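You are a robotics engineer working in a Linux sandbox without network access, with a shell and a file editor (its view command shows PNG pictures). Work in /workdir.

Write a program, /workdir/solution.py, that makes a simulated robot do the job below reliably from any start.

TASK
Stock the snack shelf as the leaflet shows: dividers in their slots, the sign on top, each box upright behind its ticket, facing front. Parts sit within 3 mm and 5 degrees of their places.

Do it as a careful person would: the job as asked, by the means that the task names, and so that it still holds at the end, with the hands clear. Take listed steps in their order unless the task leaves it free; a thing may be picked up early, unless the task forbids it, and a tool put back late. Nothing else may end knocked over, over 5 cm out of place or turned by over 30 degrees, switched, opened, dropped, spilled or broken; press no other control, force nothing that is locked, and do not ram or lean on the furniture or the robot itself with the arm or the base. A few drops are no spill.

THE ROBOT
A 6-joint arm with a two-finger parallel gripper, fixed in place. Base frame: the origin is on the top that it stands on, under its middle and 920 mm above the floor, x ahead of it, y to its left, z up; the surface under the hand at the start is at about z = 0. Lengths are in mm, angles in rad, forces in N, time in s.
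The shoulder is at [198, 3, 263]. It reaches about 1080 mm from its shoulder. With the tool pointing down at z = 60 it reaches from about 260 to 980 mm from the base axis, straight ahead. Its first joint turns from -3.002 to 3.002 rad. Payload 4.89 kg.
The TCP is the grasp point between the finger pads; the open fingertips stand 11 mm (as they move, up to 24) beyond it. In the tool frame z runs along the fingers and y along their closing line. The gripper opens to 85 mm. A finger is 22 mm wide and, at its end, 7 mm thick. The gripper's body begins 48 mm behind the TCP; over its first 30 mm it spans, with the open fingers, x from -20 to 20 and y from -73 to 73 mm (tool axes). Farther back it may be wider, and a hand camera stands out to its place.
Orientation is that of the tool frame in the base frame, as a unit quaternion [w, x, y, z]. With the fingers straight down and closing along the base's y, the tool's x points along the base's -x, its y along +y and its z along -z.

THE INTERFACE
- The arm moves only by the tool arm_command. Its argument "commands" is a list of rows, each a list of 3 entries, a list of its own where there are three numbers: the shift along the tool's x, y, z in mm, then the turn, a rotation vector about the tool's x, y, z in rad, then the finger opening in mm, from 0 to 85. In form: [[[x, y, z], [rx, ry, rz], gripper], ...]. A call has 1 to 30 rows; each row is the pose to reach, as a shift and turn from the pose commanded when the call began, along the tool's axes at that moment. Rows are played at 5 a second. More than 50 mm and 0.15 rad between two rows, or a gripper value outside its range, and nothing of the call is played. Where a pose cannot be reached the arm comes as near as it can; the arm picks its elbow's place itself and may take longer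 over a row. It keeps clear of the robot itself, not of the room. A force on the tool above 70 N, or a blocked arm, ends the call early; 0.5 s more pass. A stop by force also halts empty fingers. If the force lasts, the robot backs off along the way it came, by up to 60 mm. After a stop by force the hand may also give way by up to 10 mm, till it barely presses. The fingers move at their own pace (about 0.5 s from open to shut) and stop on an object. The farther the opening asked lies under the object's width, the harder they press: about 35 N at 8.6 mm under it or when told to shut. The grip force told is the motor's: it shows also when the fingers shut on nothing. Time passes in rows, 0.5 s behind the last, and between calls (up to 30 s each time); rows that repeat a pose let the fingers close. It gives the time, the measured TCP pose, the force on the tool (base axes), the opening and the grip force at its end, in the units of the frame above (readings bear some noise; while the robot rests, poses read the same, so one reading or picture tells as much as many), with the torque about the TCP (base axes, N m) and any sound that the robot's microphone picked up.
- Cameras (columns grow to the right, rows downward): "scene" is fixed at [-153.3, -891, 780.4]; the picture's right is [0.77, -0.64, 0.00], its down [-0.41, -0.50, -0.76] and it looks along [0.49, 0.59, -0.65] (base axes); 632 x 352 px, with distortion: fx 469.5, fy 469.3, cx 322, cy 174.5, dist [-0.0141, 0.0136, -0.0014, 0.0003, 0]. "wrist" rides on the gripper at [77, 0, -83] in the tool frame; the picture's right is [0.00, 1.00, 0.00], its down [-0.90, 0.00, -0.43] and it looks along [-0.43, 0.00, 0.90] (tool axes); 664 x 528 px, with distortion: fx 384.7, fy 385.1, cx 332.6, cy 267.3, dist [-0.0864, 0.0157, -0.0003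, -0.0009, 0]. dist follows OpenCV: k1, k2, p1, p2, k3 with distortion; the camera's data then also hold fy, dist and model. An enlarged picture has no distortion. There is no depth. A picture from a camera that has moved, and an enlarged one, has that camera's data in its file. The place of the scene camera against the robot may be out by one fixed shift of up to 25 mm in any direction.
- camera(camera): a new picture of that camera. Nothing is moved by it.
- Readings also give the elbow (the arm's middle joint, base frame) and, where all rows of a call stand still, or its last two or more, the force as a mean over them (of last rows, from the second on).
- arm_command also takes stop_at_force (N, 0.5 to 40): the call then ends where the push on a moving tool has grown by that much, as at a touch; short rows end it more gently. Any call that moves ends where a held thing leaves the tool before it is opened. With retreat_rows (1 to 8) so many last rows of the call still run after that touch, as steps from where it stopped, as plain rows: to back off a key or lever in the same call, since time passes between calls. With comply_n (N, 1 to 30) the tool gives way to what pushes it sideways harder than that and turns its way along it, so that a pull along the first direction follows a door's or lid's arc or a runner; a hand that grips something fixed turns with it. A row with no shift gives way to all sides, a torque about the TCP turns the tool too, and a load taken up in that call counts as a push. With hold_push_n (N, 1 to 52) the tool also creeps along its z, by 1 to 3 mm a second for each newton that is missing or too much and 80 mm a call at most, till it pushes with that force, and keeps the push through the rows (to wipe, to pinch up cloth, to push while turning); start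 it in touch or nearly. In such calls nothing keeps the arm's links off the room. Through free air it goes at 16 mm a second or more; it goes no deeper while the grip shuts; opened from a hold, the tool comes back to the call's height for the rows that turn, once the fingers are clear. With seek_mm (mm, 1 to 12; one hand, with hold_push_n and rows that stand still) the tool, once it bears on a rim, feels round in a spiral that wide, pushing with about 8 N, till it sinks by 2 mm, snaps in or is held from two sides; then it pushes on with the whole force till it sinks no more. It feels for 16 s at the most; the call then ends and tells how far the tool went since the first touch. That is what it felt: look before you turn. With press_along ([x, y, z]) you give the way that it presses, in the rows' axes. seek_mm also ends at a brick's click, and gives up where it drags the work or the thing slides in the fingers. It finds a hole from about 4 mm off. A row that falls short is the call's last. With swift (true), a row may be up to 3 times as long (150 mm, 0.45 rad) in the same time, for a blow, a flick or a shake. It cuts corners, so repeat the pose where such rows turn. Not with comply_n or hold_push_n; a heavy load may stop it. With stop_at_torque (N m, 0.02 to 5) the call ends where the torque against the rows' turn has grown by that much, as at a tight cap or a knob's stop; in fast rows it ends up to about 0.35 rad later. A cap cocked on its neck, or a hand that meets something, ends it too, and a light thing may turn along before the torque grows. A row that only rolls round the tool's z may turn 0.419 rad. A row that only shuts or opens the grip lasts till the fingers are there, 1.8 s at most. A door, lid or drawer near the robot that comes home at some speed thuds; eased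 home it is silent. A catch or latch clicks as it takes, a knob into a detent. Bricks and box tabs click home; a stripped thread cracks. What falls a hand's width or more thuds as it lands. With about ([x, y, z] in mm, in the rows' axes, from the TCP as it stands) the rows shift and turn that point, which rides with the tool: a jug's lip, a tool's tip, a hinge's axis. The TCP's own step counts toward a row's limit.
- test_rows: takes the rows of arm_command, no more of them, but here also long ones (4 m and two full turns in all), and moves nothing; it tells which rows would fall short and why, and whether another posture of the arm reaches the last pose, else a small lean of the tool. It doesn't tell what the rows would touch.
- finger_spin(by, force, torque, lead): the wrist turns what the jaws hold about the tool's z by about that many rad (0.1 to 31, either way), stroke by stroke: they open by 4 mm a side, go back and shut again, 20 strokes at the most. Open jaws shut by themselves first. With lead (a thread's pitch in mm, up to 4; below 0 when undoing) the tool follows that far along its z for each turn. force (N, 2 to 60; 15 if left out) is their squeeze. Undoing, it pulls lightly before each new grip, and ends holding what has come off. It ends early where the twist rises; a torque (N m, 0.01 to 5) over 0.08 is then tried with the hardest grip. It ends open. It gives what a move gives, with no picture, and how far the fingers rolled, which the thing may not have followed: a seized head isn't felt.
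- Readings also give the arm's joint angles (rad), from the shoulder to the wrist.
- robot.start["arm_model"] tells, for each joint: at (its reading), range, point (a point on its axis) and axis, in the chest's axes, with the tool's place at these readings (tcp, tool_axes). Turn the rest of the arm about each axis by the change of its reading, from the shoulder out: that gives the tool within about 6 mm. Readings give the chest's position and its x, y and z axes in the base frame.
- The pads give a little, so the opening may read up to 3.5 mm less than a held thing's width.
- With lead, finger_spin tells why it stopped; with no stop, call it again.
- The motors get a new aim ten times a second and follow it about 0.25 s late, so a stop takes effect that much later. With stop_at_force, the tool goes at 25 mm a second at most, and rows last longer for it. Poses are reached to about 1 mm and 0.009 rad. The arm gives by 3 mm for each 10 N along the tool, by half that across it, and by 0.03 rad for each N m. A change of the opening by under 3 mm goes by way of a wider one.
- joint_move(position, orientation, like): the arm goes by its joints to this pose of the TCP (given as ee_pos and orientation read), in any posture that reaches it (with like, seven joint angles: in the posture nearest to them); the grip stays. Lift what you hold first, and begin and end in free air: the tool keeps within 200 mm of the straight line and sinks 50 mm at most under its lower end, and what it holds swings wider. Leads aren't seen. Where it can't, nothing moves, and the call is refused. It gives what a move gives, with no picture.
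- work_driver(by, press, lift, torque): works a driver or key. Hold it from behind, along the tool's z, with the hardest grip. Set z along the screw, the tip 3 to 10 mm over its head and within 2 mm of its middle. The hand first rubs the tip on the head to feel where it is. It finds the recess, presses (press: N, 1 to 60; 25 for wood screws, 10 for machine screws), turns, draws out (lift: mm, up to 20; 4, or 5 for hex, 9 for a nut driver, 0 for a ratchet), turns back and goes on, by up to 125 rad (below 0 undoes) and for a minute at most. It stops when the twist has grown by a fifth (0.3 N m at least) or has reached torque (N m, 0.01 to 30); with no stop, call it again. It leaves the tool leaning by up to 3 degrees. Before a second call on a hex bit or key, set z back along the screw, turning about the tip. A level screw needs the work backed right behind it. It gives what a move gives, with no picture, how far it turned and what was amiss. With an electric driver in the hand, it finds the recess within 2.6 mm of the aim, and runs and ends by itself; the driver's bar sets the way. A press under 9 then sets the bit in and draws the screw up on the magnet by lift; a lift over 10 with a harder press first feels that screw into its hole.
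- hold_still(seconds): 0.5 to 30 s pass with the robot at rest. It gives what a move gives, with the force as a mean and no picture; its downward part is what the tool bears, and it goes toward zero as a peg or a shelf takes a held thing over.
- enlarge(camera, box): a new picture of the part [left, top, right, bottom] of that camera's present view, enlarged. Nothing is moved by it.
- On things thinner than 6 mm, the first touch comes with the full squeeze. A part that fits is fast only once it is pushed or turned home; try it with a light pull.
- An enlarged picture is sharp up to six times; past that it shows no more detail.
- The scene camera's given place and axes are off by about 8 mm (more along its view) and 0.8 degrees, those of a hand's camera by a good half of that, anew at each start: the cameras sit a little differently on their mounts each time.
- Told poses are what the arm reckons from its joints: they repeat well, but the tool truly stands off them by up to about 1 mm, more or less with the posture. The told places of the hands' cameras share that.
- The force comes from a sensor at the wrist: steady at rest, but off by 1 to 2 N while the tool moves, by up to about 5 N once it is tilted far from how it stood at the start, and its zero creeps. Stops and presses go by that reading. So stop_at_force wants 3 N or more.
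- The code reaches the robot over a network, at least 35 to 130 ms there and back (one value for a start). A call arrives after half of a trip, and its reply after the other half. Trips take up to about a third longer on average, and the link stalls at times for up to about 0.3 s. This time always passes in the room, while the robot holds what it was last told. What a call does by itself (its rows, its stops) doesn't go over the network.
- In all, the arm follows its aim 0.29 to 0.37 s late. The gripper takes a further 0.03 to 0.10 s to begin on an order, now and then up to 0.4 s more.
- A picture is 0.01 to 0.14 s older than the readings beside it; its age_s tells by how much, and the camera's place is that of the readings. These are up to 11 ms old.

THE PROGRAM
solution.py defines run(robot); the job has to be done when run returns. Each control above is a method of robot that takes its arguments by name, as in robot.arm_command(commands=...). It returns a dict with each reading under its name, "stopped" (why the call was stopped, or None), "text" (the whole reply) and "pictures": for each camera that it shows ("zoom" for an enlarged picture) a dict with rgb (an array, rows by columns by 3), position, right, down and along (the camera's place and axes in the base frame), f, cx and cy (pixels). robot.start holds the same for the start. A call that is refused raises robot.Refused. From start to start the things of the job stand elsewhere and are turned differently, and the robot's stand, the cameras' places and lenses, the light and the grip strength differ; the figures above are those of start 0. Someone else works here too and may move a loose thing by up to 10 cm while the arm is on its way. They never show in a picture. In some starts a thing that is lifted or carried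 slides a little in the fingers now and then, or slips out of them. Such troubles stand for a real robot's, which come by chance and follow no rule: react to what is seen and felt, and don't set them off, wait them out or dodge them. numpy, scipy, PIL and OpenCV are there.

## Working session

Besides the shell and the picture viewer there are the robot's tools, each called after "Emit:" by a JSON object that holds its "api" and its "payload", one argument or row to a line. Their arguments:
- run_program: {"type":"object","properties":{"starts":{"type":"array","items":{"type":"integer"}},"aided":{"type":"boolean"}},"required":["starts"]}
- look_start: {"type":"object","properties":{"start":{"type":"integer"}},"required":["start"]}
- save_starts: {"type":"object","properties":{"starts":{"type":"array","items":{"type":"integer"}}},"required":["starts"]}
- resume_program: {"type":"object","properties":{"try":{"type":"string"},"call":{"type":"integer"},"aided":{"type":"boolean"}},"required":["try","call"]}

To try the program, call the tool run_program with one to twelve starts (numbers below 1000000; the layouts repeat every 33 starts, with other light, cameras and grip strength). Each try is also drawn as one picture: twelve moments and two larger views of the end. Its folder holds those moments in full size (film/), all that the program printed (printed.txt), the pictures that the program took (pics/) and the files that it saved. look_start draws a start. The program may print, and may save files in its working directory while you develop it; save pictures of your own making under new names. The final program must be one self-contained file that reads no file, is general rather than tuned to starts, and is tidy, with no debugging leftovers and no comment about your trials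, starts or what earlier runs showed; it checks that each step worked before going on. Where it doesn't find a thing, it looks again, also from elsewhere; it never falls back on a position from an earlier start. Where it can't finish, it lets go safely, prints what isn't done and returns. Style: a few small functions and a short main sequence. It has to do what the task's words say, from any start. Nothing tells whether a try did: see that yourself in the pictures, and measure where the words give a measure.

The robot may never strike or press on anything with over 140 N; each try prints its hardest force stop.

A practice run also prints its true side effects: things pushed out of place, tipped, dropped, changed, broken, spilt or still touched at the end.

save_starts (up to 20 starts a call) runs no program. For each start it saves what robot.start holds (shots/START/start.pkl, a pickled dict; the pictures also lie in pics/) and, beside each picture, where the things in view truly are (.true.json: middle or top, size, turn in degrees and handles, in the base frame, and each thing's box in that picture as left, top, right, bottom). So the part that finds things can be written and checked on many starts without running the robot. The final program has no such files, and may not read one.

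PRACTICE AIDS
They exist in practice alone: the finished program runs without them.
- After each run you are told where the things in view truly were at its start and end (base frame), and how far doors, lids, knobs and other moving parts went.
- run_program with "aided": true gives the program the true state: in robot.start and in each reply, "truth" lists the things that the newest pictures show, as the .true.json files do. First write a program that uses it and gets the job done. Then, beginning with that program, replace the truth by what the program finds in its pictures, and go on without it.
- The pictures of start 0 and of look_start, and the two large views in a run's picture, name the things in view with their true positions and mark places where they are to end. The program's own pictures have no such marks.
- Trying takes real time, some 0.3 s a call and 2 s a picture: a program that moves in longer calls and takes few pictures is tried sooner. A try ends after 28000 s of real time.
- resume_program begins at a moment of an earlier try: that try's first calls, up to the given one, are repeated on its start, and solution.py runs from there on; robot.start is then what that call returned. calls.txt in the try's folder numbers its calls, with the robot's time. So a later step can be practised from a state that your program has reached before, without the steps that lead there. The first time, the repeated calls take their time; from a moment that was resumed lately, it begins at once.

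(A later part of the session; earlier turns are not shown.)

```bash
cd /workdir; cat src/d_job.py
```

```text
# ---------------------------------------------------------------- planning

@dataclass
class Plan:
    """How a part is taken and where it is set down."""
    cost: float
    flipped: bool
    span: int               # the part's size between the pads
    grasp: np.ndarray       # the tool's pose in the part's frame
    twin: np.ndarray        # the half turn, if any, by which the part is taken the other way round
    seat: np.ndarray        # the part's pose as it is set down
    final: bool = True      # whether that is its place on the shelf

    def pick(self, part):
        return part.at @ self.twin @ self.grasp


def overhead(x, y, z=340):
    """The tool pose with the camera looking straight down, the fingers leading to the left."""
    return pose(x, y, z, yaw=np.degrees(np.arctan2(y, x)) + 90, pitch=25) @ DOWN


@lru_cache
def grasps(part):
    """Ways to hold a part from above, as (cost, span, tool pose in the part's frame)."""
    width, thickness, _ = part.size
    grips = [(0, thickness, yaw) for yaw in (0, 180) if thickness < 80]
    grips += [(4, width, yaw) for yaw in (90, 270) if width < (80 if part.fallen else 40)]
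    tilts = range(-60, 61, 10) if part.fallen else range(-40, 41, 10)
    shifts, found = (0,) if part.socket and not part.fallen else (0, -12, 12), []
    for (cost, span, yaw), tilt, shift, less in product(grips, tilts, shifts, range(0, 25, 4)):
        sin, cos = np.sin(np.radians(abs(tilt))), np.cos(np.radians(tilt))
        depth = part.depth - less - 11 * sin
        touch = min(38, depth / cos) / 2        # from the fingertips to the middle of the contact
        tool = (pose(yaw=yaw) @ pose(shift, 0, touch * cos - depth, pitch=tilt) @ DOWN
                @ pose(z=touch - fingertip(span)))
        if (depth > 11 or not less) and distance(part.shape.points, hand_shape(span + 16).faces(tool)).min() > 6:
            shallow = less / 3 + max(0, 28 - depth) ** 2 / 14
            found.append((cost + abs(tilt / 10) ** 1.5 + abs(shift) / 4 + shallow, span, tool))
    return found


def leaning(part, lean):
    """A part tipped to its front about its foot."""
    height = part.size[2]
    rise = part.size[1] / 2 * np.sin(np.radians(abs(lean)))
    return pose(z=rise - height, roll=lean) @ pose(z=height)


def plans(part, seats, things):
    """Ways to bring a part to one of the (cost, seat) pairs that the joints and the things
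    around allow, roughly the best first."""
    room = lru_cache(None)(lambda span, tool: gap(hand_shape(span), np.frombuffer(tool).reshape(4, 4), things))
    twins, waiting = [np.eye(4)] + [HALF_TURN] * part.reversible, []
    options = [Plan(cost + extra + 2 * flipped, flipped, span, grasp, twin, seat)
               for (cost, span, grasp), (extra, seat), twin, flipped
               in product(grasps(part), seats, twins, (False, True)) if seat[2] @ grasp[:, 2] < -0.6]
    for number, plan in enumerate(sorted(options, key=lambda one: one.cost)):
        while waiting and waiting[0][0] <= plan.cost:
            yield heappop(waiting)[2]
        ends = plan.pick(part), plan.seat @ plan.grasp
        if all(reachable(tool, plan.flipped, 0.03) for tool in (*ends, raised(ends[0], 60))):
            to_arm = min(arm_room(tool, plan.flipped) for tool in ends)
            to_things = np.array([room(plan.span, tool.tobytes()) for tool in ends])
            lowest = min(apply(tool, np.vstack(hand_shape(plan.span).corners[6:]))[:, 2].min() for tool in ends)
            if to_arm > 55 and to_things.min() > 4 and lowest > 16:
                roll = joints(ends[1], plan.flipped)[5] - joints(ends[0], plan.flipped)[5]
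                plan.cost += (max(0, 85 - to_arm) / 6 + (np.maximum(12 - to_things, 0) ** 2).sum() / 9
                              + abs(roll) / 4)
                heappush(waiting, (plan.cost, number, plan))
    yield from (plan for _, _, plan in sorted(waiting))


def hover(part, seat, held, flipped, things):
    """The tool pose above a seat that keeps the part clear of all, even if it has slid down."""
    lift = next(lift for lift in range(10, 400, 5) if gap(part.shape, raised(seat, lift), things) > 10)
    tool = seat @ inv(held)
    return highest(tool, tool[2, 3] + lift + SAG, flipped)


def routes(start, goal, flipped, moving, things):
    """Clear ways from start to goal, the lowest first: up, across and down. `moving` holds the
    hand and its load as (shape, pose in the tool frame)."""
    hang = max(tool[2, 3] - apply(tool @ on, shape.points)[:, 2].min()
               for tool in (start, goal) for shape, on in moving)
    detours = [None, (pose(yaw=(bearing(start) + bearing(goal)) / 2) @ pose(480))[:2, 3]]
    detours += [thing.at[:2, 3] + facing(thing.at)[:2, :2] @ (-65, side)
                for thing in things if thing.name == "shelf" for side in (-270, 270)]
    for sag in (SAG, 0)[len(moving) == 1:]:
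        for z, detour in product(np.arange(CRUISE + hang + sag, CEILING, 20), detours):
            across = [start, goal]
            if detour is not None:
                across.insert(1, pose(*detour - goal[:2, 3]) @ goal)
            across = [highest(tool, z, flipped) for tool in across]
            path = through([start, *across, goal], flipped) or [goal]
            if (min(tool[2, 3] for tool in across) > CRUISE + hang - 15
                    and all(reachable(tool, flipped) for tool in path)
                    and all(gap(shape, raised(tool @ on, -drop), things) > 9
                            for tool in through(across, flipped, 15)
                            for (shape, on), drop in zip(moving, (0, sag)))):
                yield path


# ---------------------------------------------------------------- the job

class Job:
    def __init__(self, robot):
        self.arm, self.shelf, self.steps = Arm(robot), make_shelf(), make_steps()
        self.parts = sum(self.steps, [])
        self.spots = []                     # bare places on the table
        self.load, self.held = None, None   # the part in the fingers and its pose in the tool frame
        self.taken = None                   # that pose, and a view, from when a box was taken
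        self.span = 0                       # the load's size between the pads

    def things(self, *without):
        """What is known to stand on the table."""
        return [thing for thing in [self.shelf] + self.parts
                if thing.at is not None and thing is not self.load and thing not in without]

    def screens(self, *without):
        """The solids that may hide something from the camera."""
        faces = [thing.shape.faces(thing.at) for thing in self.things(*without)]
        if self.load and self.load not in without:
            faces.append(self.load.shape.faces(self.arm.tool @ self.held))
        return faces

    def lose(self, part, near):
        """Forget where a part, or the one that it stands in for, is."""
        part = next(one for one in self.parts if one.name == part.name)
        part.at, part.done, part.near = None, False, near[:2, 3]

    def vacant(self, part, where):
        """Whether a part may be at a pose without being, or being in, something else."""
        middle = apply(where, np.array([[0, 0, -part.size[2] / 2]]))
        return gap(part.outline, where, self.things()) > -4 and all(
            distance(middle, faces) > 1 for faces in self.screens(self.shelf))

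    # ------------------------------------------------------------ getting about

    def travel(self, *goals):
        """Go to the first of the goals that can be reached."""
        arm = self.arm
        moving = [(hand_shape(round(max(arm.width, arm.opening))), np.eye(4))]
        if self.load:
            moving.append((self.load.shape, self.held))
        for goal in goals:
            while gap(moving[0][0], goal, self.things()) < 10:
                goal = raised(goal, 10)
            ways = routes(arm.tool, goal, arm.flipped, moving, self.things())
            for path in filter(arm.allows, islice(ways, 8)):
                return arm.play(path)
        raise Trouble("there is no way there")

    def set_wrist(self, flipped):
        """Flip the wrist high above the table, where both postures reach."""
        if flipped != self.arm.flipped:
            self.travel(*(pose(yaw=around) @ pose(450, 0, 340, pitch=-20) @ pose(yaw=yaw) @ DOWN
                          for around in (35, 0, 60) for yaw in (-90, 90)))
            self.arm.flip_wrist()

    # ------------------------------------------------------------ finding things

    def look_from(self, tools, at=None):
        """Views from those of the tool poses that can be reached."""
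        self.set_wrist(False)
        self.arm.opening, views = 85, []
        for tool in tools:
            with suppress(Trouble):
                self.travel(tool)
                views.append(self.arm.look(at))
        if not views:
            raise Trouble("there is no way to look at it")
        return views

    def look_round(self, radius):
        bearings = np.radians(np.linspace(-70, 90, 9))
        return self.look_from([overhead(radius * np.cos(b), radius * np.sin(b)) for b in bearings])

    def look_about(self, centre, at=None):
        """Look down on a place from four sides."""
        middle = pose(yaw=bearing(pose(*centre))) @ pose(np.clip(norm(centre), 420, 500))
        return self.look_from([overhead(*(middle @ pose(x, y + 35))[:2, 3])
                               for x, y in ((-80, -110), (80, -110), (80, 110), (-80, 110))], at)

    def look_at(self, part, grasp, aside=False):
        """Look at a part from above a grasp, or from a little to the side of that."""
        z = max(grasp[2, 3] + max(75, 0.6 * part.size[0]), CRUISE + 28)
        shift = aside * (part.size[2] + 90) / 3
        edge_on = [grasp]
        if abs(grasp[:3, 1] @ part.at[:3, 1]) < 0.7 and not part.fallen:
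            edge_on = [pose(*grasp[:3, 3], heading(grasp) + turn) @ DOWN for turn in (90, -90)]
        tools = [highest(tool @ pose(y=y), z, self.arm.flipped) for tool in edge_on for y in {shift, -shift}]
        self.arm.opening = 85 if part.fallen else 60
        self.travel(*sorted(tools, key=lambda tool: abs(norm(tool[:2, 3]) - 420)))
        return self.arm.look()

    def find_shelf(self, views):
        """Find the shelf, then settle its pose and the camera's from four closer views."""
        shelf = self.shelf
        for guess in search(shelf, views, pose(350), 500, 5, keep=2):
            shelf.at = guess
            close = self.look_from([facing(shelf.at) @ pose(*stand) @ DOWN for stand in
                                    [(30, -40, 250, 90, 0), (70, -100, 250, 0, 20),
                                     (70, 100, 250, 0, 20), (30, 40, 250, -90, 0)]])
            calibrate(shelf, close)
            if fit(shelf.shape, shelf.at, close, np.zeros(6), [1.5])[1] > 0.5:
                return True
            self.arm.mount[:] = np.eye(4)
        shelf.at = None
        return False

    def survey(self):
        """Find the shelf and the parts. The small ones, which hide least, come last."""
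        views = next((views for views in map(self.look_round, (470, 540)) if self.find_shelf(views)), None)
        if not views:
            raise Trouble("the shelf was not found")
        self.spots = bare_spots(self.shelf, views)[:4]
        for size, alike in groupby(sorted(self.parts, key=lambda p: p.size[::-1], reverse=True),
                                   key=lambda p: p.size):
            alike = list(alike)
            guess = pose(300, 0, TRAY_FLOOR + size[2], yaw=-90)
            for _, where in sightings(alike[0], views, guess, 750, self.screens(), 4 * len(alike)):
                if alike and self.vacant(alike[0], where):
                    alike.pop(0).at = where

    def candidates(self, forms, views, centre, radius):
        """Where a part may be in one of its forms, as (rating, form, pose), the best first."""
        guesses = [(forms[0], self.shelf.at @ forms[0].place, 10)]
        for form in forms:
            floors = [2] + [tier[1] for tier in TIERS] * (form.size[2] < 10)
            guesses += [(form, pose(*centre, floor + form.size[2]), radius) for floor in floors]
        found = [(rating, form, where) for form, guess, reach in guesses for rating, where
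                 in sightings(form, views, guess, reach, self.screens(), 3, (3, 4, 4))
                 if self.vacant(form, where)]
        return sorted(found, key=lambda one: -one[0])

    def seek(self, part):
        """Find a part again: round where it was lost, else standing anywhere on the table. Gives
        the part if it stands, else a stand-in for it."""
        for local in (True, False)[part.near is None:]:
            forms = [part] + fallen_forms(part) * local
            views = self.look_about(part.near) if local else self.look_round(500)
            found = self.candidates(forms, views, *((part.near, 220) if local else ((300, 0), 750)))
            for _, _, rough in found[:2]:
                close = self.look_about(rough[:2, 3], rough[:3, 3])
                for rating, form, where in self.candidates(forms, close, rough[:2, 3], 40)[:1]:
                    if rating > 0.5:
                        form.at = where
                        return form
        raise Trouble("it was not found")

    def track_shelf(self, view):
        """Bring the poses of the shelf and of what it bears up to date; gives how they moved."""
        shelf, others = self.shelf, self.screens(self.shelf)
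        where, support = fit(shelf.shape, shelf.at, [view], (2, 2, 0.3, 0, 0, 0.2), (3, 1.5), others)
        if support < 0.5:
            where, support = max((fit(shelf.shape, start, [view], (3, 3, 0.3, 0, 0, 1), others=others)
                                  for start in search(shelf, [view], shelf.at, 120, 2, turn=30)),
                                 key=lambda one: one[1])
        if support < 0.45:
            raise Trouble("the shelf is not where it was")
        moved = pose(*where[:3, 3], heading(where)) @ inv(shelf.at)
        for thing in [shelf] + [part for part in self.parts if part.done]:
            thing.at = moved @ thing.at
        return moved

    def in_place(self, part, views):
        """Whether views from above show a part in its place. White boxes show fewer edges."""
        place, others = self.shelf.at @ part.place, self.screens(part)
        if part.socket:
            return any(norm(offset(place, where)) < 7
                       for _, where in sightings(part, views, place, 4, others, 1, (0.3, 2, 0)))
        where, support = fit_top(part, place, views[-1], others)
        miss = offset(place, where)
        return support > (0.6 if part.paint[0][0] else 0.4) and norm(miss[:2]) < 3.2 and abs(miss[5]) < 5

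    # ------------------------------------------------------------ choosing a plan

    def shelf_seats(self, part):
        """The part's place. A box may go in leaning a little, to keep the hand clear; it then
        starts a little to the front, as it rocks back when it is let go."""
        return [(lean ** 2 / 16, self.shelf.at @ part.place @ pose(y=-lean / 8) @ leaning(part, lean))
                for lean in ((0,) if part.socket else (0, 3, 5, 7, 9))]

    def table_seats(self, rest):
        """The bare places on the table, for a part that rests there in the given way."""
        return [(rank, pose(*spot, yaw=yaw) @ rest)
                for rank, spot in enumerate(self.spots) for yaw in range(0, 360, 45)]

    def seats(self, part):
        """Where a part may go next, as (final, seats), the most useful first: to its place or
        turned up on the table, else just out into the open."""
        width, _, height = part.size
        if part.place is None:
            yield False, self.table_seats(pose(z=width / 2, pitch=-90) @ pose(z=height / 2))
        else:
            yield True, self.shelf_seats(part)
        if part.fallen or not part.socket:
            yield False, self.table_seats(pose(z=height))

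    def workable(self, part, plan):
        """Whether the arm can carry out a plan, with a little to spare toward its base."""
        arm, things, held = self.arm, self.things(part), inv(plan.grasp)
        pick, put = plan.pick(part), plan.seat @ plan.grasp
        over = hover(part, plan.seat, held, plan.flipped, things)
        moving = [(hand_shape(plan.span), np.eye(4)), (part.shape, held)]
        carry = next(routes(pick, over, plan.flipped, moving, things), None)
        if not carry:
            return False
        self.set_wrist(plan.flipped)
        fetch = next(routes(arm.tool, pick, arm.flipped, [(hand_shape(60), np.eye(4))], things), None)
        inward = pose(*-6 * put[:2, 3] / norm(put[:2, 3]))
        return fetch and arm.allows(fetch, carry, [inward @ over], [inward @ put])

    def choose(self, part):
        """The best workable plan, to the shelf or else to the table. Among like ones, those that
        need no flip of the wrist go first."""
        for final, seats in self.seats(part):
            tried = {False: [], True: []}
            for _, band in groupby(plans(part, seats, self.things(part)), lambda one: one.cost // 4):
                for plan in sorted(band, key=lambda one: one.flipped != self.arm.flipped):
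                    wrists = np.array([(tool @ pose(60, 0, -160))[:3, 3]
                                       for tool in (plan.pick(part), plan.seat @ plan.grasp)])
                    if all(norm(wrists - others, axis=1).max() > 9 for others in tried[plan.flipped]):
                        if self.workable(part, plan):
                            return replace(plan, final=final)
                        tried[plan.flipped].append(wrists)
        raise Trouble("there is no way to take it")

    # ------------------------------------------------------------ handling

    def approach(self, part):
        """Go above the part, and look until it is where the plan has it."""
        for _ in range(3):
            plan, expected = self.choose(part), part.at
            views = [self.look_at(part, plan.pick(part), aside)
                     for aside in ((True, False) if part.socket else (False,))]
            seen = sightings(part, views, expected, 12, self.screens(part), 2)
            if part.fallen:
                seen = [one for one in seen if norm(offset(expected, one[1])) < 20]
            if not seen:
                break
            part.at = fit_top(part, seen[0][1], views[-1], self.screens(part))[0]
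            if norm(offset(expected, part.at)) < 6:
                return plan
        self.lose(part, expected)
        raise Trouble("it is not where it was seen")

    def opening(self, part, span, tool, most):
        """How wide the fingers may open round a part without touching its neighbours."""
        return min(span + np.clip(gap(hand_shape(span), tool, self.things(part)), 5, most), 85)

    def pick(self, part, plan):
        arm, grasp = self.arm, plan.pick(part)
        arm.opening = wide = self.opening(part, plan.span, grasp, 14)
        arm.move(raised(grasp, to=arm.tool[2, 3]), 15)
        if part.size[2] < 10:       # too thin to judge its height by sight: feel for the table
            arm.follow(line(arm.tool, raised(grasp, -6), arm.flipped, 3), stop_at_force=4)
            arm.move(raised(arm.tool, 1.5))
        else:
            arm.move(grasp, 5, stop_at_force=6)
        arm.squeeze(plan.span - part.pinch)
        if not arm.holding or abs(arm.width - plan.span + 3) > 7:
            arm.grip(max(wide, arm.width + 4))
            self.lose(part, grasp)
            raise Trouble("the grasp missed")
        x, _, z = offset(grasp, arm.tool)[:3]
        self.load, self.held, self.span = part, pose(-x, 0, -z) @ inv(plan.grasp), plan.span
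        self.taken = None if part.skin is None else (self.held, arm.look())
        width = arm.width
        arm.move(raised(arm.tool, 25), 8)
        if arm.width < width - 1.5:
            self.drop()
            raise Trouble("the fingers slid off it")

    def check_hold(self, view):
        """Measure how the load sits in the fingers: it may have slid, or turned at a bump."""
        if not self.arm.holding:
            raise Trouble("it left the fingers")
        if self.taken:
            held, marks = fit_hold(self.load, *self.taken, view)
            if marks > 12:
                self.held = held

    def plug_in(self, seat):
        """Lower the load into a socket, feeling for it if need be; tells whether it is home."""
        arm, part, goal = self.arm, self.load, seat @ inv(self.held)
        above = lambda: arm.tool[2, 3] - goal[2, 3]
        if not arm.descend(goal, part.socket + 20, 5, 6):
            arm.descend(goal, -13, 2.5, 6)
        for _ in range(3):
            if arm.holding and above() > 4:
                arm.feel_in()
            if not arm.holding or above() < -12:
                return False
            if above() < 4 or arm.held_fast(seat[:3, np.argmin(part.size)]):
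                return True
        return False

    def set_down(self, seat):
        """Lower the load until it bears; tells whether it then rests squarely on the seat."""
        arm, goal = self.arm, seat @ inv(self.held)
        if not arm.descend(goal, 50, 5, 4):
            arm.descend(goal, -1 if self.taken else -8, 4, 4)
        self.check_hold(arm.look())
        miss = offset(seat, arm.tool @ self.held)
        return not self.taken or (miss[2] < 5 and abs(miss[4]) < 4)

    def put(self, seat, final):
        """Bring the load over a seat and lower it in. A bump tips it; then try a little aside."""
        arm, part, aside = self.arm, self.load, 0
        lower = self.plug_in if part.socket and (final or not part.fallen) else self.set_down
        for _ in range(4):
            self.travel(hover(part, seat, self.held, arm.flipped, self.things()))
            view = arm.look()
            self.check_hold(view)
            if final:
                seat = self.track_shelf(view) @ seat
            if lower(seat @ pose(aside)):
                return self.release(self.shelf.at @ part.place if final else seat)
            if self.taken:
                aside += 1.3 * np.sign(offset(seat, arm.tool @ self.held)[4])
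        raise Trouble("it does not go in")

    def release(self, rest):
        arm, part = self.arm, self.load
        part.at, self.load = rest, None
        if part.fallen:
            self.lose(part, rest)
        arm.grip(self.opening(part, self.span, arm.tool, 10))
        arm.move(raised(arm.tool, 55), 12)

    def drop(self):
        """Open the fingers on a load that has slipped, or that has nowhere to go."""
        self.lose(self.load, self.arm.tool)
        self.load = None
        self.arm.grip(self.span + 10)

    def verify(self, part, grasp):
        """Look whether the part stands in its place, from a second side if in doubt."""
        part.at, views = self.shelf.at @ part.place, []
        for aside in (False, True):
            views.append(self.look_at(part, grasp, aside))
            if self.in_place(part, views):
                part.done = True
                return
        self.lose(part, part.at)
        raise Trouble("it is not in its place")

    def stock(self, part):
        """Bring a part to its place, by way of the bare table if it cannot go there as it lies."""
        for _ in range(4):
            form = self.seek(part) if part.at is None else part
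            if form is part and norm(offset(self.shelf.at @ part.place, part.at)) < 3.2:
                part.done = True
                return
            plan = self.approach(form)
            self.pick(form, plan)
            self.put(plan.seat, plan.final)
            if plan.final:
                return self.verify(part, form.at @ plan.grasp)
        raise Trouble("it does not stand up")

    def recover(self):
        """Set down what is still held, and get the hand clear."""
        arm, part = self.arm, self.load
        if part:
            turn = heading(arm.tool @ self.held)
            seats = [pose(*spot, part.size[2], turn) for spot in self.spots]
            for seat in [part.at] * 2 if part.socket and not part.fallen else seats:
                if self.load and arm.holding:
                    with suppress(Trouble):
                        self.put(seat, final=False)
        if self.load:
            self.drop()
        arm.follow(line(arm.tool, highest(arm.tool, arm.tool[2, 3] + 60, arm.flipped), arm.flipped, 12))

    def attempt(self, name, action, *arguments):
        """Do something, and recover if it does not work."""
        try:
            action(*arguments)
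        except Trouble as trouble:
            print(f"{name}: {trouble}")
            with suppress(Trouble):
                self.recover()


def run(robot):
    job = Job(robot)
    job.attempt("survey", job.survey)
    for step in job.steps if job.spots else []:
        for part in 2 * [part for part in step for _ in range(2)]:
            if not part.done:
                job.attempt(part.name, job.stock, part)
    print("Not done:", [part.name for part in job.parts if not part.done])
```

```bash
cd /workdir; cat src/b_vision.py; cat src/z_debug.py; cat build.sh rep.py lg.sh; ls runs | tail -30
```

```text
# ---------------------------------------------------------------- seeing

MARGIN = np.array([24, 16])     # pixels by which a picture grows as it is undistorted


def sample(image, pixels):
    """Values of an image at pixels given as an array of rows by columns by 2."""
    return cv2.remap(image, pixels.astype(np.float32), None, cv2.INTER_LINEAR,
                     borderMode=cv2.BORDER_REPLICATE).astype(np.float32)


def likeness(rgb, colour):
    """From 0 to 1: how well pixels match a hue and saturation, or white, in any light."""
    hue, saturation, value = cv2.split(cv2.cvtColor(np.float32(rgb) / 255, cv2.COLOR_RGB2HSV))
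    if colour is WHITE:
        return np.clip(1.6 * value - 0.5, 0, 1) * np.clip(1.6 - 4 * saturation, 0, 1)
    off_hue = ((hue - colour[0] + 180) % 360 - 180) / (4 + 3 / colour[1])
    off_saturation = np.log((saturation + 0.02) / colour[1]) / 0.4
    return np.exp(-0.5 * (off_hue ** 2 + off_saturation ** 2)) * np.clip(value / 0.15 - 1, 0, 1)


class View:
    """A wrist picture without distortion. `mount` is the camera's error, shared by all views."""

    def __init__(self, picture, tool, opening, mount):
        axes = np.array([picture["right"], picture["down"], picture["along"]]).T
        self.told = frame(Rotation.from_matrix(axes), picture["position"])
        self.tool, self.mount = tool, mount
        lens = np.array([[picture["f"], 0, picture["cx"]],
                         [0, picture.get("fy", picture["f"]), picture["cy"]], [0, 0, 1]])
        rows, columns = picture["rgb"].shape[:2]
        self.lens = lens.copy()
        self.lens[:2, 2] += MARGIN
        x, y = cv2.initUndistortRectifyMap(lens, np.array(picture.get("dist", np.zeros(5))), None,
                                           self.lens, (columns, rows) + 2 * MARGIN, cv2.CV_32FC1)
        rgb = cv2.remap(picture["rgb"], x, y, cv2.INTER_CUBIC, borderMode=cv2.BORDER_REPLICATE)
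        rgb = cv2.GaussianBlur(np.float32(rgb), (0, 0), 0.7)
        self.rgb = np.uint8(rgb.round())
        self.slopes = [np.int16(cv2.Sobel(rgb, -1, dx, 1 - dx).round()) for dx in (1, 0)]
        self.level = np.int16(8 * (cv2.blur(rgb.mean(2), (7, 7)) + 25))     # scaled like the slopes
        free = ((x > 2) & (y > 2) & (x < columns - 3) & (y < rows - 3)).astype(np.uint8)
        for corners in hand_shape(round(opening)).corners[:7]:
            outline = cv2.convexHull(self.project(apply(tool, corners)).astype(np.int32))
            cv2.fillConvexPoly(free, outline, 0)
        self.free = cv2.erode(free, np.ones((9, 9)), borderValue=0)

    @property
    def camera(self):
        return self.told @ self.mount

    def project(self, points):
        rays = apply(inv(self.camera), points) @ self.lens.T
        return rays[:, :2] / np.maximum(rays[:, 2:], 1)

    def shows(self, points, faces):
        seen = sample(self.free, self.project(points)[None])[0] > 0.5
        seen[seen] = ~hidden(points[seen], self.camera[:3, 3], faces)
        return seen

    @cached_property
    def level_edges(self):
        """Edge strength times cos and sin of twice the heading that a level edge would have."""
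        dx, dy = np.float32(self.slopes)
        twice = ((dx + 1j * dy) ** 2).sum(2)
        slope = np.sqrt(twice)
        v, u = np.indices(slope.shape)
        line = np.dstack([slope.real, slope.imag, -slope.real * u - slope.imag * v])
        normal = line @ (self.lens @ self.camera[:3, :3].T)
        angle = 2 * np.arctan2(normal[..., 1], normal[..., 0])
        strength = abs(slope) / (abs(slope) + 0.08 * self.level)
        return np.dstack([-strength * np.cos(angle), -strength * np.sin(angle)]).astype(np.float32)


def from_above(views, images, corner, cells, cell, z):
    """The mean of the views' images on a level grid of square cells at height z."""
    total, count = 0, np.float32(0.2)
    grid = np.array([[cell, 0, corner[0]], [0, cell, corner[1]], [0, 0, z], [0, 0, 1]])
    for view, image in zip(views, images):
        warp = view.lens @ inv(view.camera)[:3] @ grid
        blur = 0.5 * cell * view.lens[0, 0] / max(view.camera[2, 3] - z, 50)
        seen, values = (cv2.warpPerspective(layer, warp, (cells, cells), flags=cv2.WARP_INVERSE_MAP
                                            | cv2.INTER_LINEAR).reshape(cells, cells, -1)
                        for layer in (view.free, cv2.GaussianBlur(image, (0, 0), blur)))
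        total, count = total + seen * values, count + seen
    return total / count


def search(thing, views, guess, radius, cell, turn=180, keep=4):
    """The likeliest poses within a radius and a turn about the vertical from the guess."""
    tilt = pose(z=guess[2, 3], yaw=-heading(guess)) @ pose(*-guess[:3, 3]) @ guess
    points, ways = apply(tilt, thing.outline.points), thing.outline.ways @ tilt[:3, :3].T
    top = (abs(ways[:, 2]) < 0.1) & (distance(points + (0, 0, 1), thing.shape.faces(tilt)) > 0.5)
    points, ways = points[top], np.exp(2j * np.arctan2(ways[top, 1], ways[top, 0]))
    rim = int((norm(points[:, :2], axis=1).max() + 15) / cell)
    inner = int(radius / cell)
    grid = guess[:2, 3] - (inner + rim) * cell, 2 * (inner + rim) + 1, cell
    edges, layers = [view.level_edges for view in views], []
    for z in np.unique(points[:, 2].round()):
        level = points[:, 2].round() == z
        layers.append((from_above(views, edges, *grid, z), points[level], ways[level] / len(ways)))
    for colour, weight, spots in thing.paint:
        spots, images = apply(tilt, spots), [likeness(view.rgb, colour) for view in views]
        layers.append((from_above(views, images, *grid, spots[:, 2].max()), spots,
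                       np.full(len(spots), 0.6 * weight / len(spots))))
    yaws = heading(guess) + np.linspace(-turn, turn, 2 + int(turn * rim / 50))
    best, best_yaw = np.full((2, 2 * inner + 1, 2 * inner + 1), -1, np.float32)
    for yaw in yaws:
        score = 0
        for image, spots, weights in layers:
            if np.iscomplexobj(weights):
                weights = (weights * np.exp(2j * np.radians(yaw))).view(float)
            kernel = np.zeros((2 * rim + 1, 2 * rim + 1, image.shape[2]), np.float32)
            u, v = (apply(pose(yaw=yaw), spots)[:, :2] / cell + rim).round().astype(int).T
            np.add.at(kernel, (v, u), weights.reshape(len(spots), -1))
            score = score + cv2.matchTemplate(image, kernel, cv2.TM_CCORR)
        best_yaw[score > best], best = yaw, np.maximum(score, best)
    v, u = np.nonzero(best == cv2.dilate(best, np.ones((9, 9))))
    return [pose(*guess[:2, 3] + (np.array([u[i], v[i]]) - inner) * cell, 0, best_yaw[v[i], u[i]])
            @ tilt for i in np.argsort(-best[v, u])[:keep]]


def edge_profiles(shape, where, view, others, steps):
    """For each visible edge point: the picture's edges at those steps (mm) across it, and how
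    far the point moves across for each of the six ways to move the shape."""
    points = apply(where, shape.points)
    seen = view.shows(points, np.vstack([shape.faces(where), *others]))
    if not seen.any():
        return np.zeros((0, len(steps))), np.zeros((0, 6))
    points, pixels = points[seen], view.project(points[seen])
    along = view.project(points + shape.ways[seen] @ where[:3, :3].T) - pixels
    along /= norm(along, axis=1, keepdims=True) + 1e-9
    across = along[:, ::-1] * (1, -1)
    scale = np.maximum(view.lens[0, 0] / apply(inv(view.camera), points)[:, 2:], 1.6)
    moves = [((view.project(apply(where @ twist(0.1 * way), shape.points[seen])) - pixels)
              * across).sum(1) for way in np.eye(6)]
    probes = pixels[:, None] + (scale * steps)[..., None] * across[:, None]
    dx, dy = (sample(slope, probes) for slope in view.slopes)
    crossing, running = (norm(dx * way[:, None, :1] + dy * way[:, None, 1:], axis=2)
                         for way in (across, along))
    peaks = (crossing >= np.roll(crossing, 1, 1)) & (crossing > np.roll(crossing, -1, 1))
    peaks[:, [0, -1]] = False
    slope = (np.maximum(crossing - running, 0) / sample(view.level, probes)) ** 2
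    return peaks * slope / (slope + 0.04 ** 2), np.array(moves).T / (0.1 * scale)


def fit(shape, start, views, slack, reaches=(5, 2.5, 1.5), others=()):
    """Move a shape onto the pictures' edges. `slack` is the doubt about the start pose in its
    six ways. Gives the pose and the share of its visible edges that the pictures bear out."""
    shift, stiffness = np.zeros(6), np.diag(1 / np.maximum(slack, 1e-3) ** 2)
    for reach in reaches:
        steps = np.linspace(-reach, reach, 41)
        peaks, moves = map(np.vstack, zip(*(
            edge_profiles(shape, start @ twist(shift), view, others, steps) for view in views)))
        change = np.zeros(6)
        for spread in np.geomspace(reach / 2, reach / 5, 10):
            pull = peaks * np.exp(-0.5 * ((steps - (moves @ change)[:, None]) / spread) ** 2)
            trust = pull.sum(1) / (pull.sum(1) + 0.4)
            aims = pull @ steps / (pull.sum(1) + 1e-9)
            change = np.linalg.solve(moves.T * trust @ moves + stiffness,
                                     moves.T @ (trust * aims) - stiffness @ shift)
        shift += change
    near = abs(steps - (moves @ change)[:, None]) < 0.8
    return start @ twist(shift), (peaks * near).max(1).sum() / (len(peaks) + 8)


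def mean_over(points, faces, views, measure, unseen):
    """The mean of measure(view, pixels) over a patch; views count by how large they show it."""
    total, weight = 20 * unseen, 20
    for view in views:
        pixels = view.project(points[view.shows(points, faces)]).astype(np.float32)
        if len(pixels) > 2:
            area = cv2.contourArea(cv2.convexHull(pixels))
            total, weight = total + area * measure(view, pixels[None]).mean(), weight + area
    return total / weight


def looks_right(thing, where, views, others):
    """How well a thing's colours and its lettering show, were it at that pose."""
    def colour_match(colour):
        return lambda view, pixels: likeness(sample(view.rgb, pixels), colour)

    def print_contrast(view, pixels):
        slope = norm(np.dstack([sample(slope, pixels) for slope in view.slopes]), axis=2)
        return slope / (slope + 0.1 * sample(view.level, pixels))

    faces = np.vstack([thing.shape.faces(where), *others])
    colours = sum(weight * mean_over(apply(where, spots), faces, views, colour_match(colour), 0)
                  for colour, weight, spots in thing.paint)
    if thing.lettering is None:
        return colours, 0
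    return colours, mean_over(apply(where, thing.lettering), faces, views, print_contrast, 0.25)


def sightings(part, views, guess, radius, others, keep=4, slack=(0.3, 0, 0)):
    """Convincing poses of a part near a guess as (rating, pose), the best first. `slack` is the
    doubt about its height and its two ways of leaning."""
    found, plain = [], part.lettering is None
    cell = 1.5 if radius < 200 else 2.5
    for start in search(part, views, guess, radius, cell, 90 if plain else 180, keep) + [guess]:
        for turned in [start] if plain else [start, start @ HALF_TURN]:
            where, support = fit(part.outline, turned, views, (3, 3, *slack, 4), others=others)
            colours, lettering = looks_right(part, where, views, others)
            rating = support * np.sqrt(max(colours, 0))
            if rating > 0.25:
                found.append((rating + lettering / 2, where))
    return sorted(found, key=lambda one: -one[0])


def fit_top(part, guess, view, others):
    """The exact pose of a standing part, from its top; and how well the view bears it out."""
    return max((fit(part.top, guess @ pose(x), [view], (1.5, 1, 0.1, 0, 0, 1), (2, 1.5), others)
                for x in ((0,) if part.skin is None else (-3, -1.5, 0, 1.5, 3))), key=lambda one: one[1])


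def print_marks(view):
    """Pixels and descriptors of small marks in the strip of a view between the fingers."""
    grey = np.log(view.rgb.mean(2, np.float32) + 20)
    detail = np.tanh(6 * (grey - cv2.GaussianBlur(grey, (0, 0), 5)))
    strip = abs(np.indices(grey.shape)[1] - view.lens[0, 2]) < 110
    marks, looks = cv2.SIFT_create(nOctaveLayers=5).detectAndCompute(np.uint8(128 + 127 * detail),
                                                                      np.uint8(strip))
    return np.array([mark.pt for mark in marks]), looks


def fit_hold(part, held, first, view):
    """How a box sits in the fingers, judged by its print, which sat at `held` in the first view.
    It may have slid down, or turned round the pads. Also gives how many marks bear that out."""
    def moved(move):
        return pose(z=5, pitch=move[2]) @ pose(z=-5) @ held @ pose(move[0], 0, -move[1])

    def misses(move):
        return (first.project(apply(first.tool @ moved(move), points)) - pixels).ravel()

    (before, looks), (after, new_looks) = print_marks(first), print_marks(view)
    pairs = [(a.queryIdx, a.trainIdx) for a, b in cv2.BFMatcher().knnMatch(looks, new_looks, k=2)
             if a.distance < 0.8 * b.distance]
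    if not pairs:
        return held, 0
    before, after = (pixels[index] for pixels, index in zip((before, after), np.transpose(pairs)))
    where = first.tool @ held
    skin = part.skin[~hidden(apply(where, part.skin), first.camera[:3, 3], part.shape.faces(where))]
    apart = before[:, None] - first.project(apply(where, skin))
    nearest, on_box = norm(apart, axis=2).argmin(1), norm(apart, axis=2).min(1) < 8
    points, pixels = skin[nearest][on_box], (after - apart[range(len(apart)), nearest])[on_box]
    if len(points) < 3:
        return held, 0
    fits = [least_squares(misses, (0, slide, 0), loss="cauchy") for slide in (0, 10, 20)]
    best = min(fits, key=lambda one: one.cost)
    return moved(best.x), (norm(best.fun.reshape(-1, 2), axis=1) < 2).sum()


def bare_spots(shelf, views):
    """Places on the table behind the shelf, those that the views show to be plainest first."""
    edges = [np.minimum(norm(np.dstack(view.slopes), axis=2) / view.level, 0.2) for view in views]
    clutter = cv2.GaussianBlur(from_above(views, edges, (-800, -800), 320, 5, 0), (0, 0), 11)
    spots = apply(facing(shelf.at), np.mgrid[160:201:40, -120:121:40, :1].reshape(3, -1).T)[:, :2]
    return sorted(spots, key=lambda spot: clutter[tuple(((spot[::-1] + 800) / 5).astype(int))])


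def calibrate(shelf, views):
    """Find the camera's mount error and the shelf's pose from views of the shelf."""
    def misses(values):
        views[0].mount[:] = twist(values[:6])
        where = shelf.at @ pose(*values[6:])
        return np.concatenate([(view.project(apply(where, points)) - pixels).ravel() / 10
                               for view, points, pixels in matches] + [values[8:9]])

    for slack in (3, 1):
        matches = []
        for view in views:
            guess = search(shelf, [view], shelf.at, 24, 2, turn=4)[0] if slack > 1 else shelf.at
            where = fit(shelf.shape, guess, [view], slack * np.array([1, 1, 1, 0.2, 0.2, 0.3]),
                        (4, 3, 2, 1.5))[0]
            seen = view.shows(apply(where, shelf.shape.points), shelf.shape.faces(where))
            points = shelf.shape.points[seen]
            matches.append((view, points, view.project(apply(where, points))))
        values = least_squares(misses, np.r_[offset(np.eye(4), views[0].mount), np.zeros(4)]).x
        misses(values)
        shelf.at = shelf.at @ pose(*values[6:])


# ---- practice-only logging
import pickle as _pk, time as _time, traceback as _tb
np.set_printoptions(precision=1, suppress=True, linewidth=200)
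_S = dict(n=0, job=None, truth=[], t0=_time.time())
_log = open("log.txt", "w")
def _say(*a):
    print(*a, file=_log, flush=True)
def _p(T):
    return "None" if T is None else "(%.1f %.1f %.1f | %.1f)" % (*T[:3, 3], heading(T))
class _Robot:
    def __init__(s, r):
        s.r, s.start, s.calls, s.last = r, r.start, 0, r.start
        s.Refused = r.Refused
    def __getattr__(s, name):
        def call(**kw):
            o = getattr(s.r, name)(**kw); s.calls += 1
            job = _S["job"]
            if name == "camera" or name == "enlarge":
                if name == "enlarge": _say("   zoom", kw["box"], list(o["pictures"]), o["pictures"]["zoom"]["rgb"].shape)
                _S["n"] += 1
                pic = o["pictures"]["zoom" if name == "enlarge" else "wrist"]
                st = dict(shelf=job.shelf.at, parts=[p.at for p in job.parts], mount=job.arm.mount.copy(), held=job.held, load=job.load and job.load.name, done=[p.done for p in job.parts])
                q = {k: v for k, v in pic.items() if k != "rgb"}
                q["png"] = cv2.imencode(".png", pic["rgb"])[1]
                _pk.dump(dict(pic=q, state={k: v for k, v in s.last.items() if k not in ("pictures", "truth")}, truth=o.get("truth"), job=st), open("v%03d.pkl" % _S["n"], "wb"))
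                _say("   #%d view %d" % (s.calls, _S["n"]))
                _S["truth"] = o.get("truth") or []
                if job.load:
                    c = apply(job.arm.tool @ job.held, np.array([0, 0, -job.load.size[2] / 2]))
                    ts = [t for t in _S["truth"] if "centre" in t and norm(t["centre"] - c) < 35 and "stepped" not in t["name"]]
                    if ts:
                        t = min(ts, key=lambda t: norm(t["centre"] - c)); _say("      held truth - belief", t["centre"] - c, t.get("yaw"), t.get("tilt"))
                for t in _S["truth"]:
                    if "yaw" in t and "divider" not in t["name"]:
                        old = _S.get(t["name"]); _S[t["name"]] = t
                        if old and norm(np.subtract(old["centre"], t["centre"])) > 2.5:
                            _say("      TRUTH", t["name"], old["centre"], old["yaw"], "->", t["centre"], t["yaw"], t.get("tilt"))
            elif name == "test_rows":
                if "every row" not in o["text"]: _say("   #%d test:" % s.calls, o["text"][:100])
            else:
                s.last = o
                if "seek_mm" in kw: _say("   SEEK", *[l for l in o["text"].split("\n") if "first touch" in l or "felt" in l])
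                _say("   #%d %s n=%d t=%.0f" % (s.calls, name[:5], len(kw.get("commands", [])), o["clock"]), o["ee_pos"], "F", o["contact_force"], "w", o["width"], o["grasp_force"], o["stopped"] or "", o.get("sound") or "", *[l for l in o["text"].split("\n") if "sound" in l or "heard" in l])
            return o
        return call
def _wrap(cls, name, show):
    f = getattr(cls, name)
    def g(self, *a, **k):
        r = f(self, *a, **k)
        try: show(self, r, *a)
        except Exception as e: _say("logfail", name, e)
        return r
    setattr(cls, name, g)
_init = Job.__init__
def _i(self, robot):
    _init(self, robot); _S["job"] = self
ONLY = []
Job.__init__ = _i
_stock = Job.stock
def _st(self, part):
    if ONLY and not any(k in part.name for k in ONLY): return
    _say("==", part.name, _p(part.at), "real %.0f cpu %.0f" % (_time.time() - _S["t0"], _time.process_time()))
    try: _stock(self, part)
    except Trouble as e:
        _say("!! TROUBLE", part.name, e); raise
Job.stock = _st
_wrap(Job, "choose", lambda s, r, p, *a: _say("  plan flip", r.flipped, "cost %.1f" % r.cost, "span", r.span, "lean %.0f" % np.degrees(np.arccos(min(1, r.seat[2, 2]))), "tilt %.0f" % np.degrees(np.arccos(-r.grasp[2, 2])), "tip", apply(r.grasp, np.array([0, 0, fingertip(r.span)])), "final", r.final, "at", _p(p.at)))
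_wrap(Job, "survey", lambda s, r: _say("  survey", *[p.name + _p(p.at) for p in s.parts], "spots", *s.spots))
_wrap(Job, "find_shelf", lambda s, r, *a: _say("  shelf", r, _p(s.shelf.at), "mount", offset(np.eye(4), s.arm.mount)))
_wrap(Job, "candidates", lambda s, r, p, v, c, rad: _say("  cands r", rad, *["%.2f %s %s t%.0f;" % (q, f.size, _p(w), np.degrees(np.arccos(min(1, w[2, 2])))) for q, f, w in r[:4]]))
_wrap(Job, "seek", lambda s, r, p: _say("  seek found", r.size, _p(r.at)))
_wrap(Job, "in_place", lambda s, r, p, v: _say("  in_place", r))
def _fol(s, r, path):
    if not r: _say("        err", s.tool[:3, 3] - path[-1][:3, 3], np.round(offset(path[-1], s.tool)[3:] * 10), "dz")
_wrap(Arm, "follow", _fol)
_wrap(Job, "set_down", lambda s, r, seat: _say("   lower miss", offset(seat, s.arm.tool @ s.held), r))
_wrap(Job, "plug_in", lambda s, r, seat: _say("   lower miss", offset(seat, s.arm.tool @ s.held), r))
_wrap(Arm, "held_fast", lambda s, r, way: _say("   TUG", r))
_wrap(Arm, "squeeze", lambda s, r, o: _say("   SQUEEZE %.1f" % s.opening, s.width, s.force))
_fh = fit_hold
def fit_hold(part, held, first, view):
    r = _fh(part, held, first, view)
    _say("     fit check_hold", offset(held, r[0])[[0, 2, 4]], "marks %d" % r[1])
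    return r
_ft = fit_top
def fit_top(part, guess, view, others):
    import sys
    r = _ft(part, guess, view, others)
    _say("     fit", "verify" if sys._getframe(1).f_code.co_name == "in_place" else "top", offset(guess, r[0])[[0, 1, 5]], "support %.2f" % r[1])
    return r
_sg = sightings
def sightings(part, views, guess, radius, others, keep=4, slack=(0.3, 0, 0)):
    r = _sg(part, views, guess, radius, others, keep, slack)
    if radius in (4, 12):
        _say("     fit", "verify" if radius < 5 else "sightings", *["%s %.2f" % (offset(guess, w)[[0, 1, 5]], q) for q, w in r[:2]])
    return r
DROP = {}
_play = Arm.play
def _pl(self, path, **k):
    job = _S["job"]
    import sys
    if job.load and job.load.name in DROP and sys._getframe(1).f_code.co_name == "travel":
        _play(self, path[:max(1, int(DROP.pop(job.load.name) * len(path)))])
        was = self.opening
        _say("   DROPPING at", _p(self.tool @ job.held))
        self.grip(job.span + 5); self.grip(was)
        raise Trouble("dropped on purpose")
    _play(self, path, **k)
Arm.play = _pl
_fit = fit
def fit(shape, start, views, slack, reaches=(5, 2.5, 1.5), others=()):
    r = _fit(shape, start, views, slack, reaches, others)
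    import sys
    who = sys._getframe(1).f_code.co_name
    if who not in ("calibrate", "sightings", "<genexpr>"):
        _say("     fit", who, offset(start, r[0]), "support %.2f" % r[1], _p(r[0]))
    return r
_run = run
TEST = None
def run(robot):
    if TEST:
        rng = np.random.default_rng(int(robot.start["pictures"]["wrist"]["rgb"].sum()))
        names = [p.name for p in sum(make_steps(), [])]
        names = names[:8] if TEST == "dividers" or (TEST == "mixed" and rng.random() < 0.4) else names[10:]
        for n in rng.choice(names, 3, replace=False):
            ONLY.append(str(n)); DROP[str(n)] = rng.uniform(0.1, 0.95)
        _say("TEST", DROP)
    try: _run(_Robot(robot))
    except Exception:
        _say(_tb.format_exc()); print(_tb.format_exc()[-700:])
    _say("END real %.0f cpu %.0f" % (_time.time() - _S["t0"], _time.process_time()))
#!/bin/sh
cd /workdir
if [ "$1" = final ]; then cat src/[a-d]_*.py > solution.py; else cat src/[a-d]_*.py src/z_debug.py > solution.py; fi
python3 -m py_compile solution.py && wc -l solution.py
"""compact report of runs: rep.py 017"""
from lib import *
import sys,re,os,pickle
def report(run):
    L=open(f'runs/{run}/log.txt').read().split('\n');name='';out=[];cur=None
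    for l in L:
        if l.startswith('== '):
            name=re.match(r'== (.*?) (\(|None)',l).group(1);cur=[name.replace('divider ','d').replace('back ','b').replace('front ','f')[:6]];out.append(cur)
        if cur is None: continue
        m=re.search(r'view (\d+)',l)
        if m and len(cur)==1: cur.append('v'+m.group(1))
        nums=lambda:np.array(re.findall(r'-?\d+\.?\d*',l[l.index('['):l.index(']')]),float)
        if 'fit check_hold' in l:
            e=nums();mt=float(l.split()[-1])
            if abs(e[1])>2.5 or abs(e[2])>1.5 or abs(e[0])>1.5 or mt<35: cur.append('hold(%.0f,%.0f,%.0f m%d)'%(*e,mt))
        elif 'lower miss' in l:
            e=nums()
            if abs(e[2])>3 or abs(e[4])>1.5 or norm(e[:2])>1.8: cur.append('miss(%.0f,%.0f,%.0f p%.0f)'%tuple(e[[0,1,2,4]]))
        elif 'SEEK' in l: cur.append('SEEK'+''.join(re.findall(r'\[[^\]]*\]',l)[:1]))
        elif 'TUG' in l: cur.append('tug'+l.split()[-1][0])
        elif 'TROUBLE' in l: cur.append('!!'+l[len(name)+12:][:50])
        elif 'seek found' in l: cur.append('found'+l[12:].replace(' ',''))
        elif 'in_place False' in l: cur.append('notin')
        elif 'DROPPING' in l: cur.append('DROP')
        elif 'final False' in l: cur.append('park')
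        elif ' test:' in l:
            if cur[-1][0]=='T' and cur[-1][1:].isdigit(): cur[-1]='T%d'%(int(cur[-1][1:])+1)
            else: cur.append('T1')
        elif 'joint' in l and '#' in l: cur.append('flip')
        elif 'left the tool' in l: cur.append('LEFT')
        elif 'fit sightings' in l:
            if '[' not in l or norm(nums())>3.5: cur.append('sight'+(str(nums().round()) if '[' in l else '-'))
        elif 'fit verify' in l:
            if '[' not in l or norm(nums()[:2])>2.4: cur.append('ver'+(str(nums()) if '[' in l else '-'))
        elif 'track_shelf' in l:
            sp=float(re.search(r'support ([\d.]+)',l).group(1))
            if sp<.55 or norm(nums()[:2])>1.6: cur.append('shelf%s%.2f'%(nums()[:2],sp))
        elif 'thud' in l or 'crack' in l: cur.append('SOUND')
    print(run,'|',' | '.join(' '.join(c) for c in out if len(c)>2),'|',[l for l in L if l.startswith('END')],'TRACEBACK' if any('Traceback' in l for l in L) else '')
    fs=sorted(glob.glob(f'runs/{run}/v*.pkl'));last={};TS=None
    for f in fs:
        d=pickle.load(open(f,'rb'));S=d['job']['shelf']
        if S is None or not d['truth']: continue
        TS=next((t['centre'][:2] for t in d['truth'] if 'stepped' in t['name']),TS)
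        if TS is not None: S=pose(*TS,0,heading(S))
        for p in PARTS:
            c=apply(S@p.place,np.array([0,0,-p.size[2]/2]));key='divider' if 'divider' in p.name else p.name[:3]
            if key!='divider': ts=[t for t in d['truth'] if key in t['name'] and 'yaw' in t]
            else: ts=[t for t in d['truth'] if key in t['name'] and 'centre' in t and norm(t['centre']-c)<25]
            if ts: last[p.name]=((ts[0]['centre']-c)@S[:3,:3],(ts[0]['yaw']-heading(S)+(90 if key=='divider' else 180))%(180 if key=='divider' else 360)-(90 if key=='divider' else 180),ts[0].get('tilt'))
    if last:
        print('   unseen',[p.name for p in PARTS if p.name not in last],'off:',[(k,e.round(1).tolist(),round(y),t) for k,(e,y,t) in last.items() if norm(e)>2.3 or abs(y)>2.5 or (t or 0)>2])
        E=np.array([e for k,(e,y,t) in last.items() if 'div' not in k and norm(e)<6]);print('   boxes mean',E.mean(0),'sd',E.std(0))
PARTS=sum(make_steps(),[])
for a in sys.argv[1:]:
    for r in sorted(glob.glob(f'runs/{a}*')): report(os.path.basename(r))
#!/bin/sh
# lg.sh RUN FROM TO : a compact piece of a log
sed -n "/^== $2/,/^== $3/p" runs/$1/log.txt | grep -v "^        err" | sed -e 's/stopped in row \([0-9]*\): the force on the tool changed.*/TOUCH \1/' -e 's/arm_c //' -e 's/  */ /g' | cut -c1-${4:-170}
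024_start9
025_start11
026_start11
027_start11
028_start11
029_start11
030_start11
031_start31
031_start32
031_start35
031_start48
031_start51
031_start53
031_start55
031_start56
032_start32
033_start32
034_start32
035_start32
036_start32
037_start32
038_start32
039_start32
040_start32
041_start32
042_start32
043_start32
044_start32
045_start51
046_start32
```

```bash
cd /workdir; ./lg.sh 031_start48 gummies mints 200 | head -60; ls runs/031_start48 | head -20; ls runs/031_start48/film
```

```text
== gummies (315.9 384.0 64.0 | 77.7) real 1329 cpu 85
 #447 n=25 t=712 [368.2, 259.3, 340.3] F [0.8, -0.6, -1.4] w 44.1 0.1 
 #448 joint n=0 t=717 [368.4, 259.2, 340.1] F [0.1, 0.5, -0.6] w 44.1 0.1 
 plan flip True cost 8.0 span 30 lean 7 tilt 0 tip [ -0. 0. -36.] final True at (315.9 384.0 64.0 | 77.7)
 #451 n=12 t=720 [315.8, 383.5, 145.3] F [0.0, -1.2, -0.2] w 60.0 0.1 
 #452 view 110
 fit sightings [-2.1 -2.3 -4.1] 0.75 [-2.1 -2.3 -4. ] 0.75
 fit top [0.1 0.9 2.1] support 0.78
 #453 n=2 t=722 [317.3, 382.0, 145.6] F [-0.5, -0.3, 0.5] w 44.1 0.2 
 #454 n=20 t=726 [317.3, 381.5, 75.4] F [-0.6, -0.6, 0.2] w 44.1 0.1 TOUCH 17
!! TROUBLE gummies TOUCH 17
 #455 n=7 t=728 [317.0, 381.4, 135.7] F [-1.3, -0.6, -1.4] w 44.1 0.1 
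== gummies (317.0 381.8 64.1 | 75.7) real 1359 cpu 87
 plan flip True cost 8.0 span 30 lean 7 tilt 0 tip [ -0. 0. -36.] final True at (317.0 381.8 64.1 | 75.7)
 #458 n=3 t=731 [317.1, 381.3, 145.8] F [-0.8, -0.1, -0.2] w 60.0 0.1 
 #459 view 111
 fit sightings [-0.5 -0.7 -2.5] 0.77 [-0.5 -0.7 -2.5] 0.76
 fit top [-0. 0.8 2.5] support 0.82
 #460 n=2 t=734 [316.4, 382.2, 145.9] F [-0.3, -1.0, -0.5] w 44.1 0.1 
 #461 n=20 t=738 [316.9, 381.2, 76.1] F [-1.0, -0.6, -0.7] w 44.1 0.0 TOUCH 16
!! TROUBLE gummies TOUCH 16
 #462 n=7 t=740 [316.8, 381.1, 136.0] F [-0.2, -0.4, -1.1] w 44.1 0.0 
== mints (388.1 275.7 74.2 | -85.8) real 1374 cpu 89
== gummies (316.7 381.3 64.2 | 75.7) real 1603 cpu 100
 plan flip True cost 8.0 span 30 lean 7 tilt 0 tip [ -0. 0. -36.] final True at (316.7 381.3 64.2 | 75.7)
 #545 n=21 t=875 [314.4, 381.5, 146.7] F [-0.3, -0.8, 0.0] w 60.0 0.0 
 #546 view 132
 fit sightings [ 0.5 -0.9 -2. ] 0.75 [ 0.5 -0.9 -2.1] 0.75
 fit top [-0.1 0.9 2.3] support 0.81
 #547 n=2 t=877 [317.3, 381.5, 146.7] F [-0.8, -0.8, 0.4] w 44.1 0.0 
 #548 n=21 t=881 [317.2, 381.8, 75.7] F [-1.2, -0.5, -0.1] w 44.1 0.1 TOUCH 17
!! TROUBLE gummies TOUCH 17
 #549 n=6 t=883 [317.0, 381.6, 136.0] F [-0.4, -0.1, -0.4] w 44.1 0.1 
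== gummies (316.8 381.7 64.3 | 75.9) real 1624 cpu 103
 plan flip True cost 8.0 span 30 lean 7 tilt 0 tip [ -0. 0. -36.] final True at (316.8 381.7 64.3 | 75.9)
 #552 n=3 t=886 [316.8, 381.5, 145.7] F [-0.7, -0.8, -0.7] w 60.0 0.1 
 #553 view 133
 fit sightings [-0.1 -0.9 -2.6] 0.77 [-0.1 -0.9 -2.6] 0.76
 fit top [0.1 0.8 2.4] support 0.81
 #554 n=2 t=887 [317.0, 382.4, 145.6] F [-0.8, -1.4, 0.1] w 44.1 0.1 
 #555 n=20 t=891 [317.0, 381.4, 75.4] F [-0.6, -0.6, 0.6] w 44.1 0.1 TOUCH 16
!! TROUBLE gummies TOUCH 16
 #556 n=7 t=894 [316.8, 381.2, 135.7] F [-1.5, -0.7, -0.3] w 44.1 0.2 
END real 1640 cpu 104
calls.txt
film
film.png
log.txt
pics
printed.txt
solution.py
v001.pkl
v002.pkl
v003.pkl
v004.pkl
v005.pkl
v006.pkl
v007.pkl
v008.pkl
v009.pkl
v010.pkl
v011.pkl
v012.pkl
v013.pkl
00_0s.png
01_26s.png
02_90s.png
03_118s.png
04_154s.png
05_223s.png
06_281s.png
07_390s.png
08_488s.png
09_607s.png
10_835s.png
11_894s.png
```

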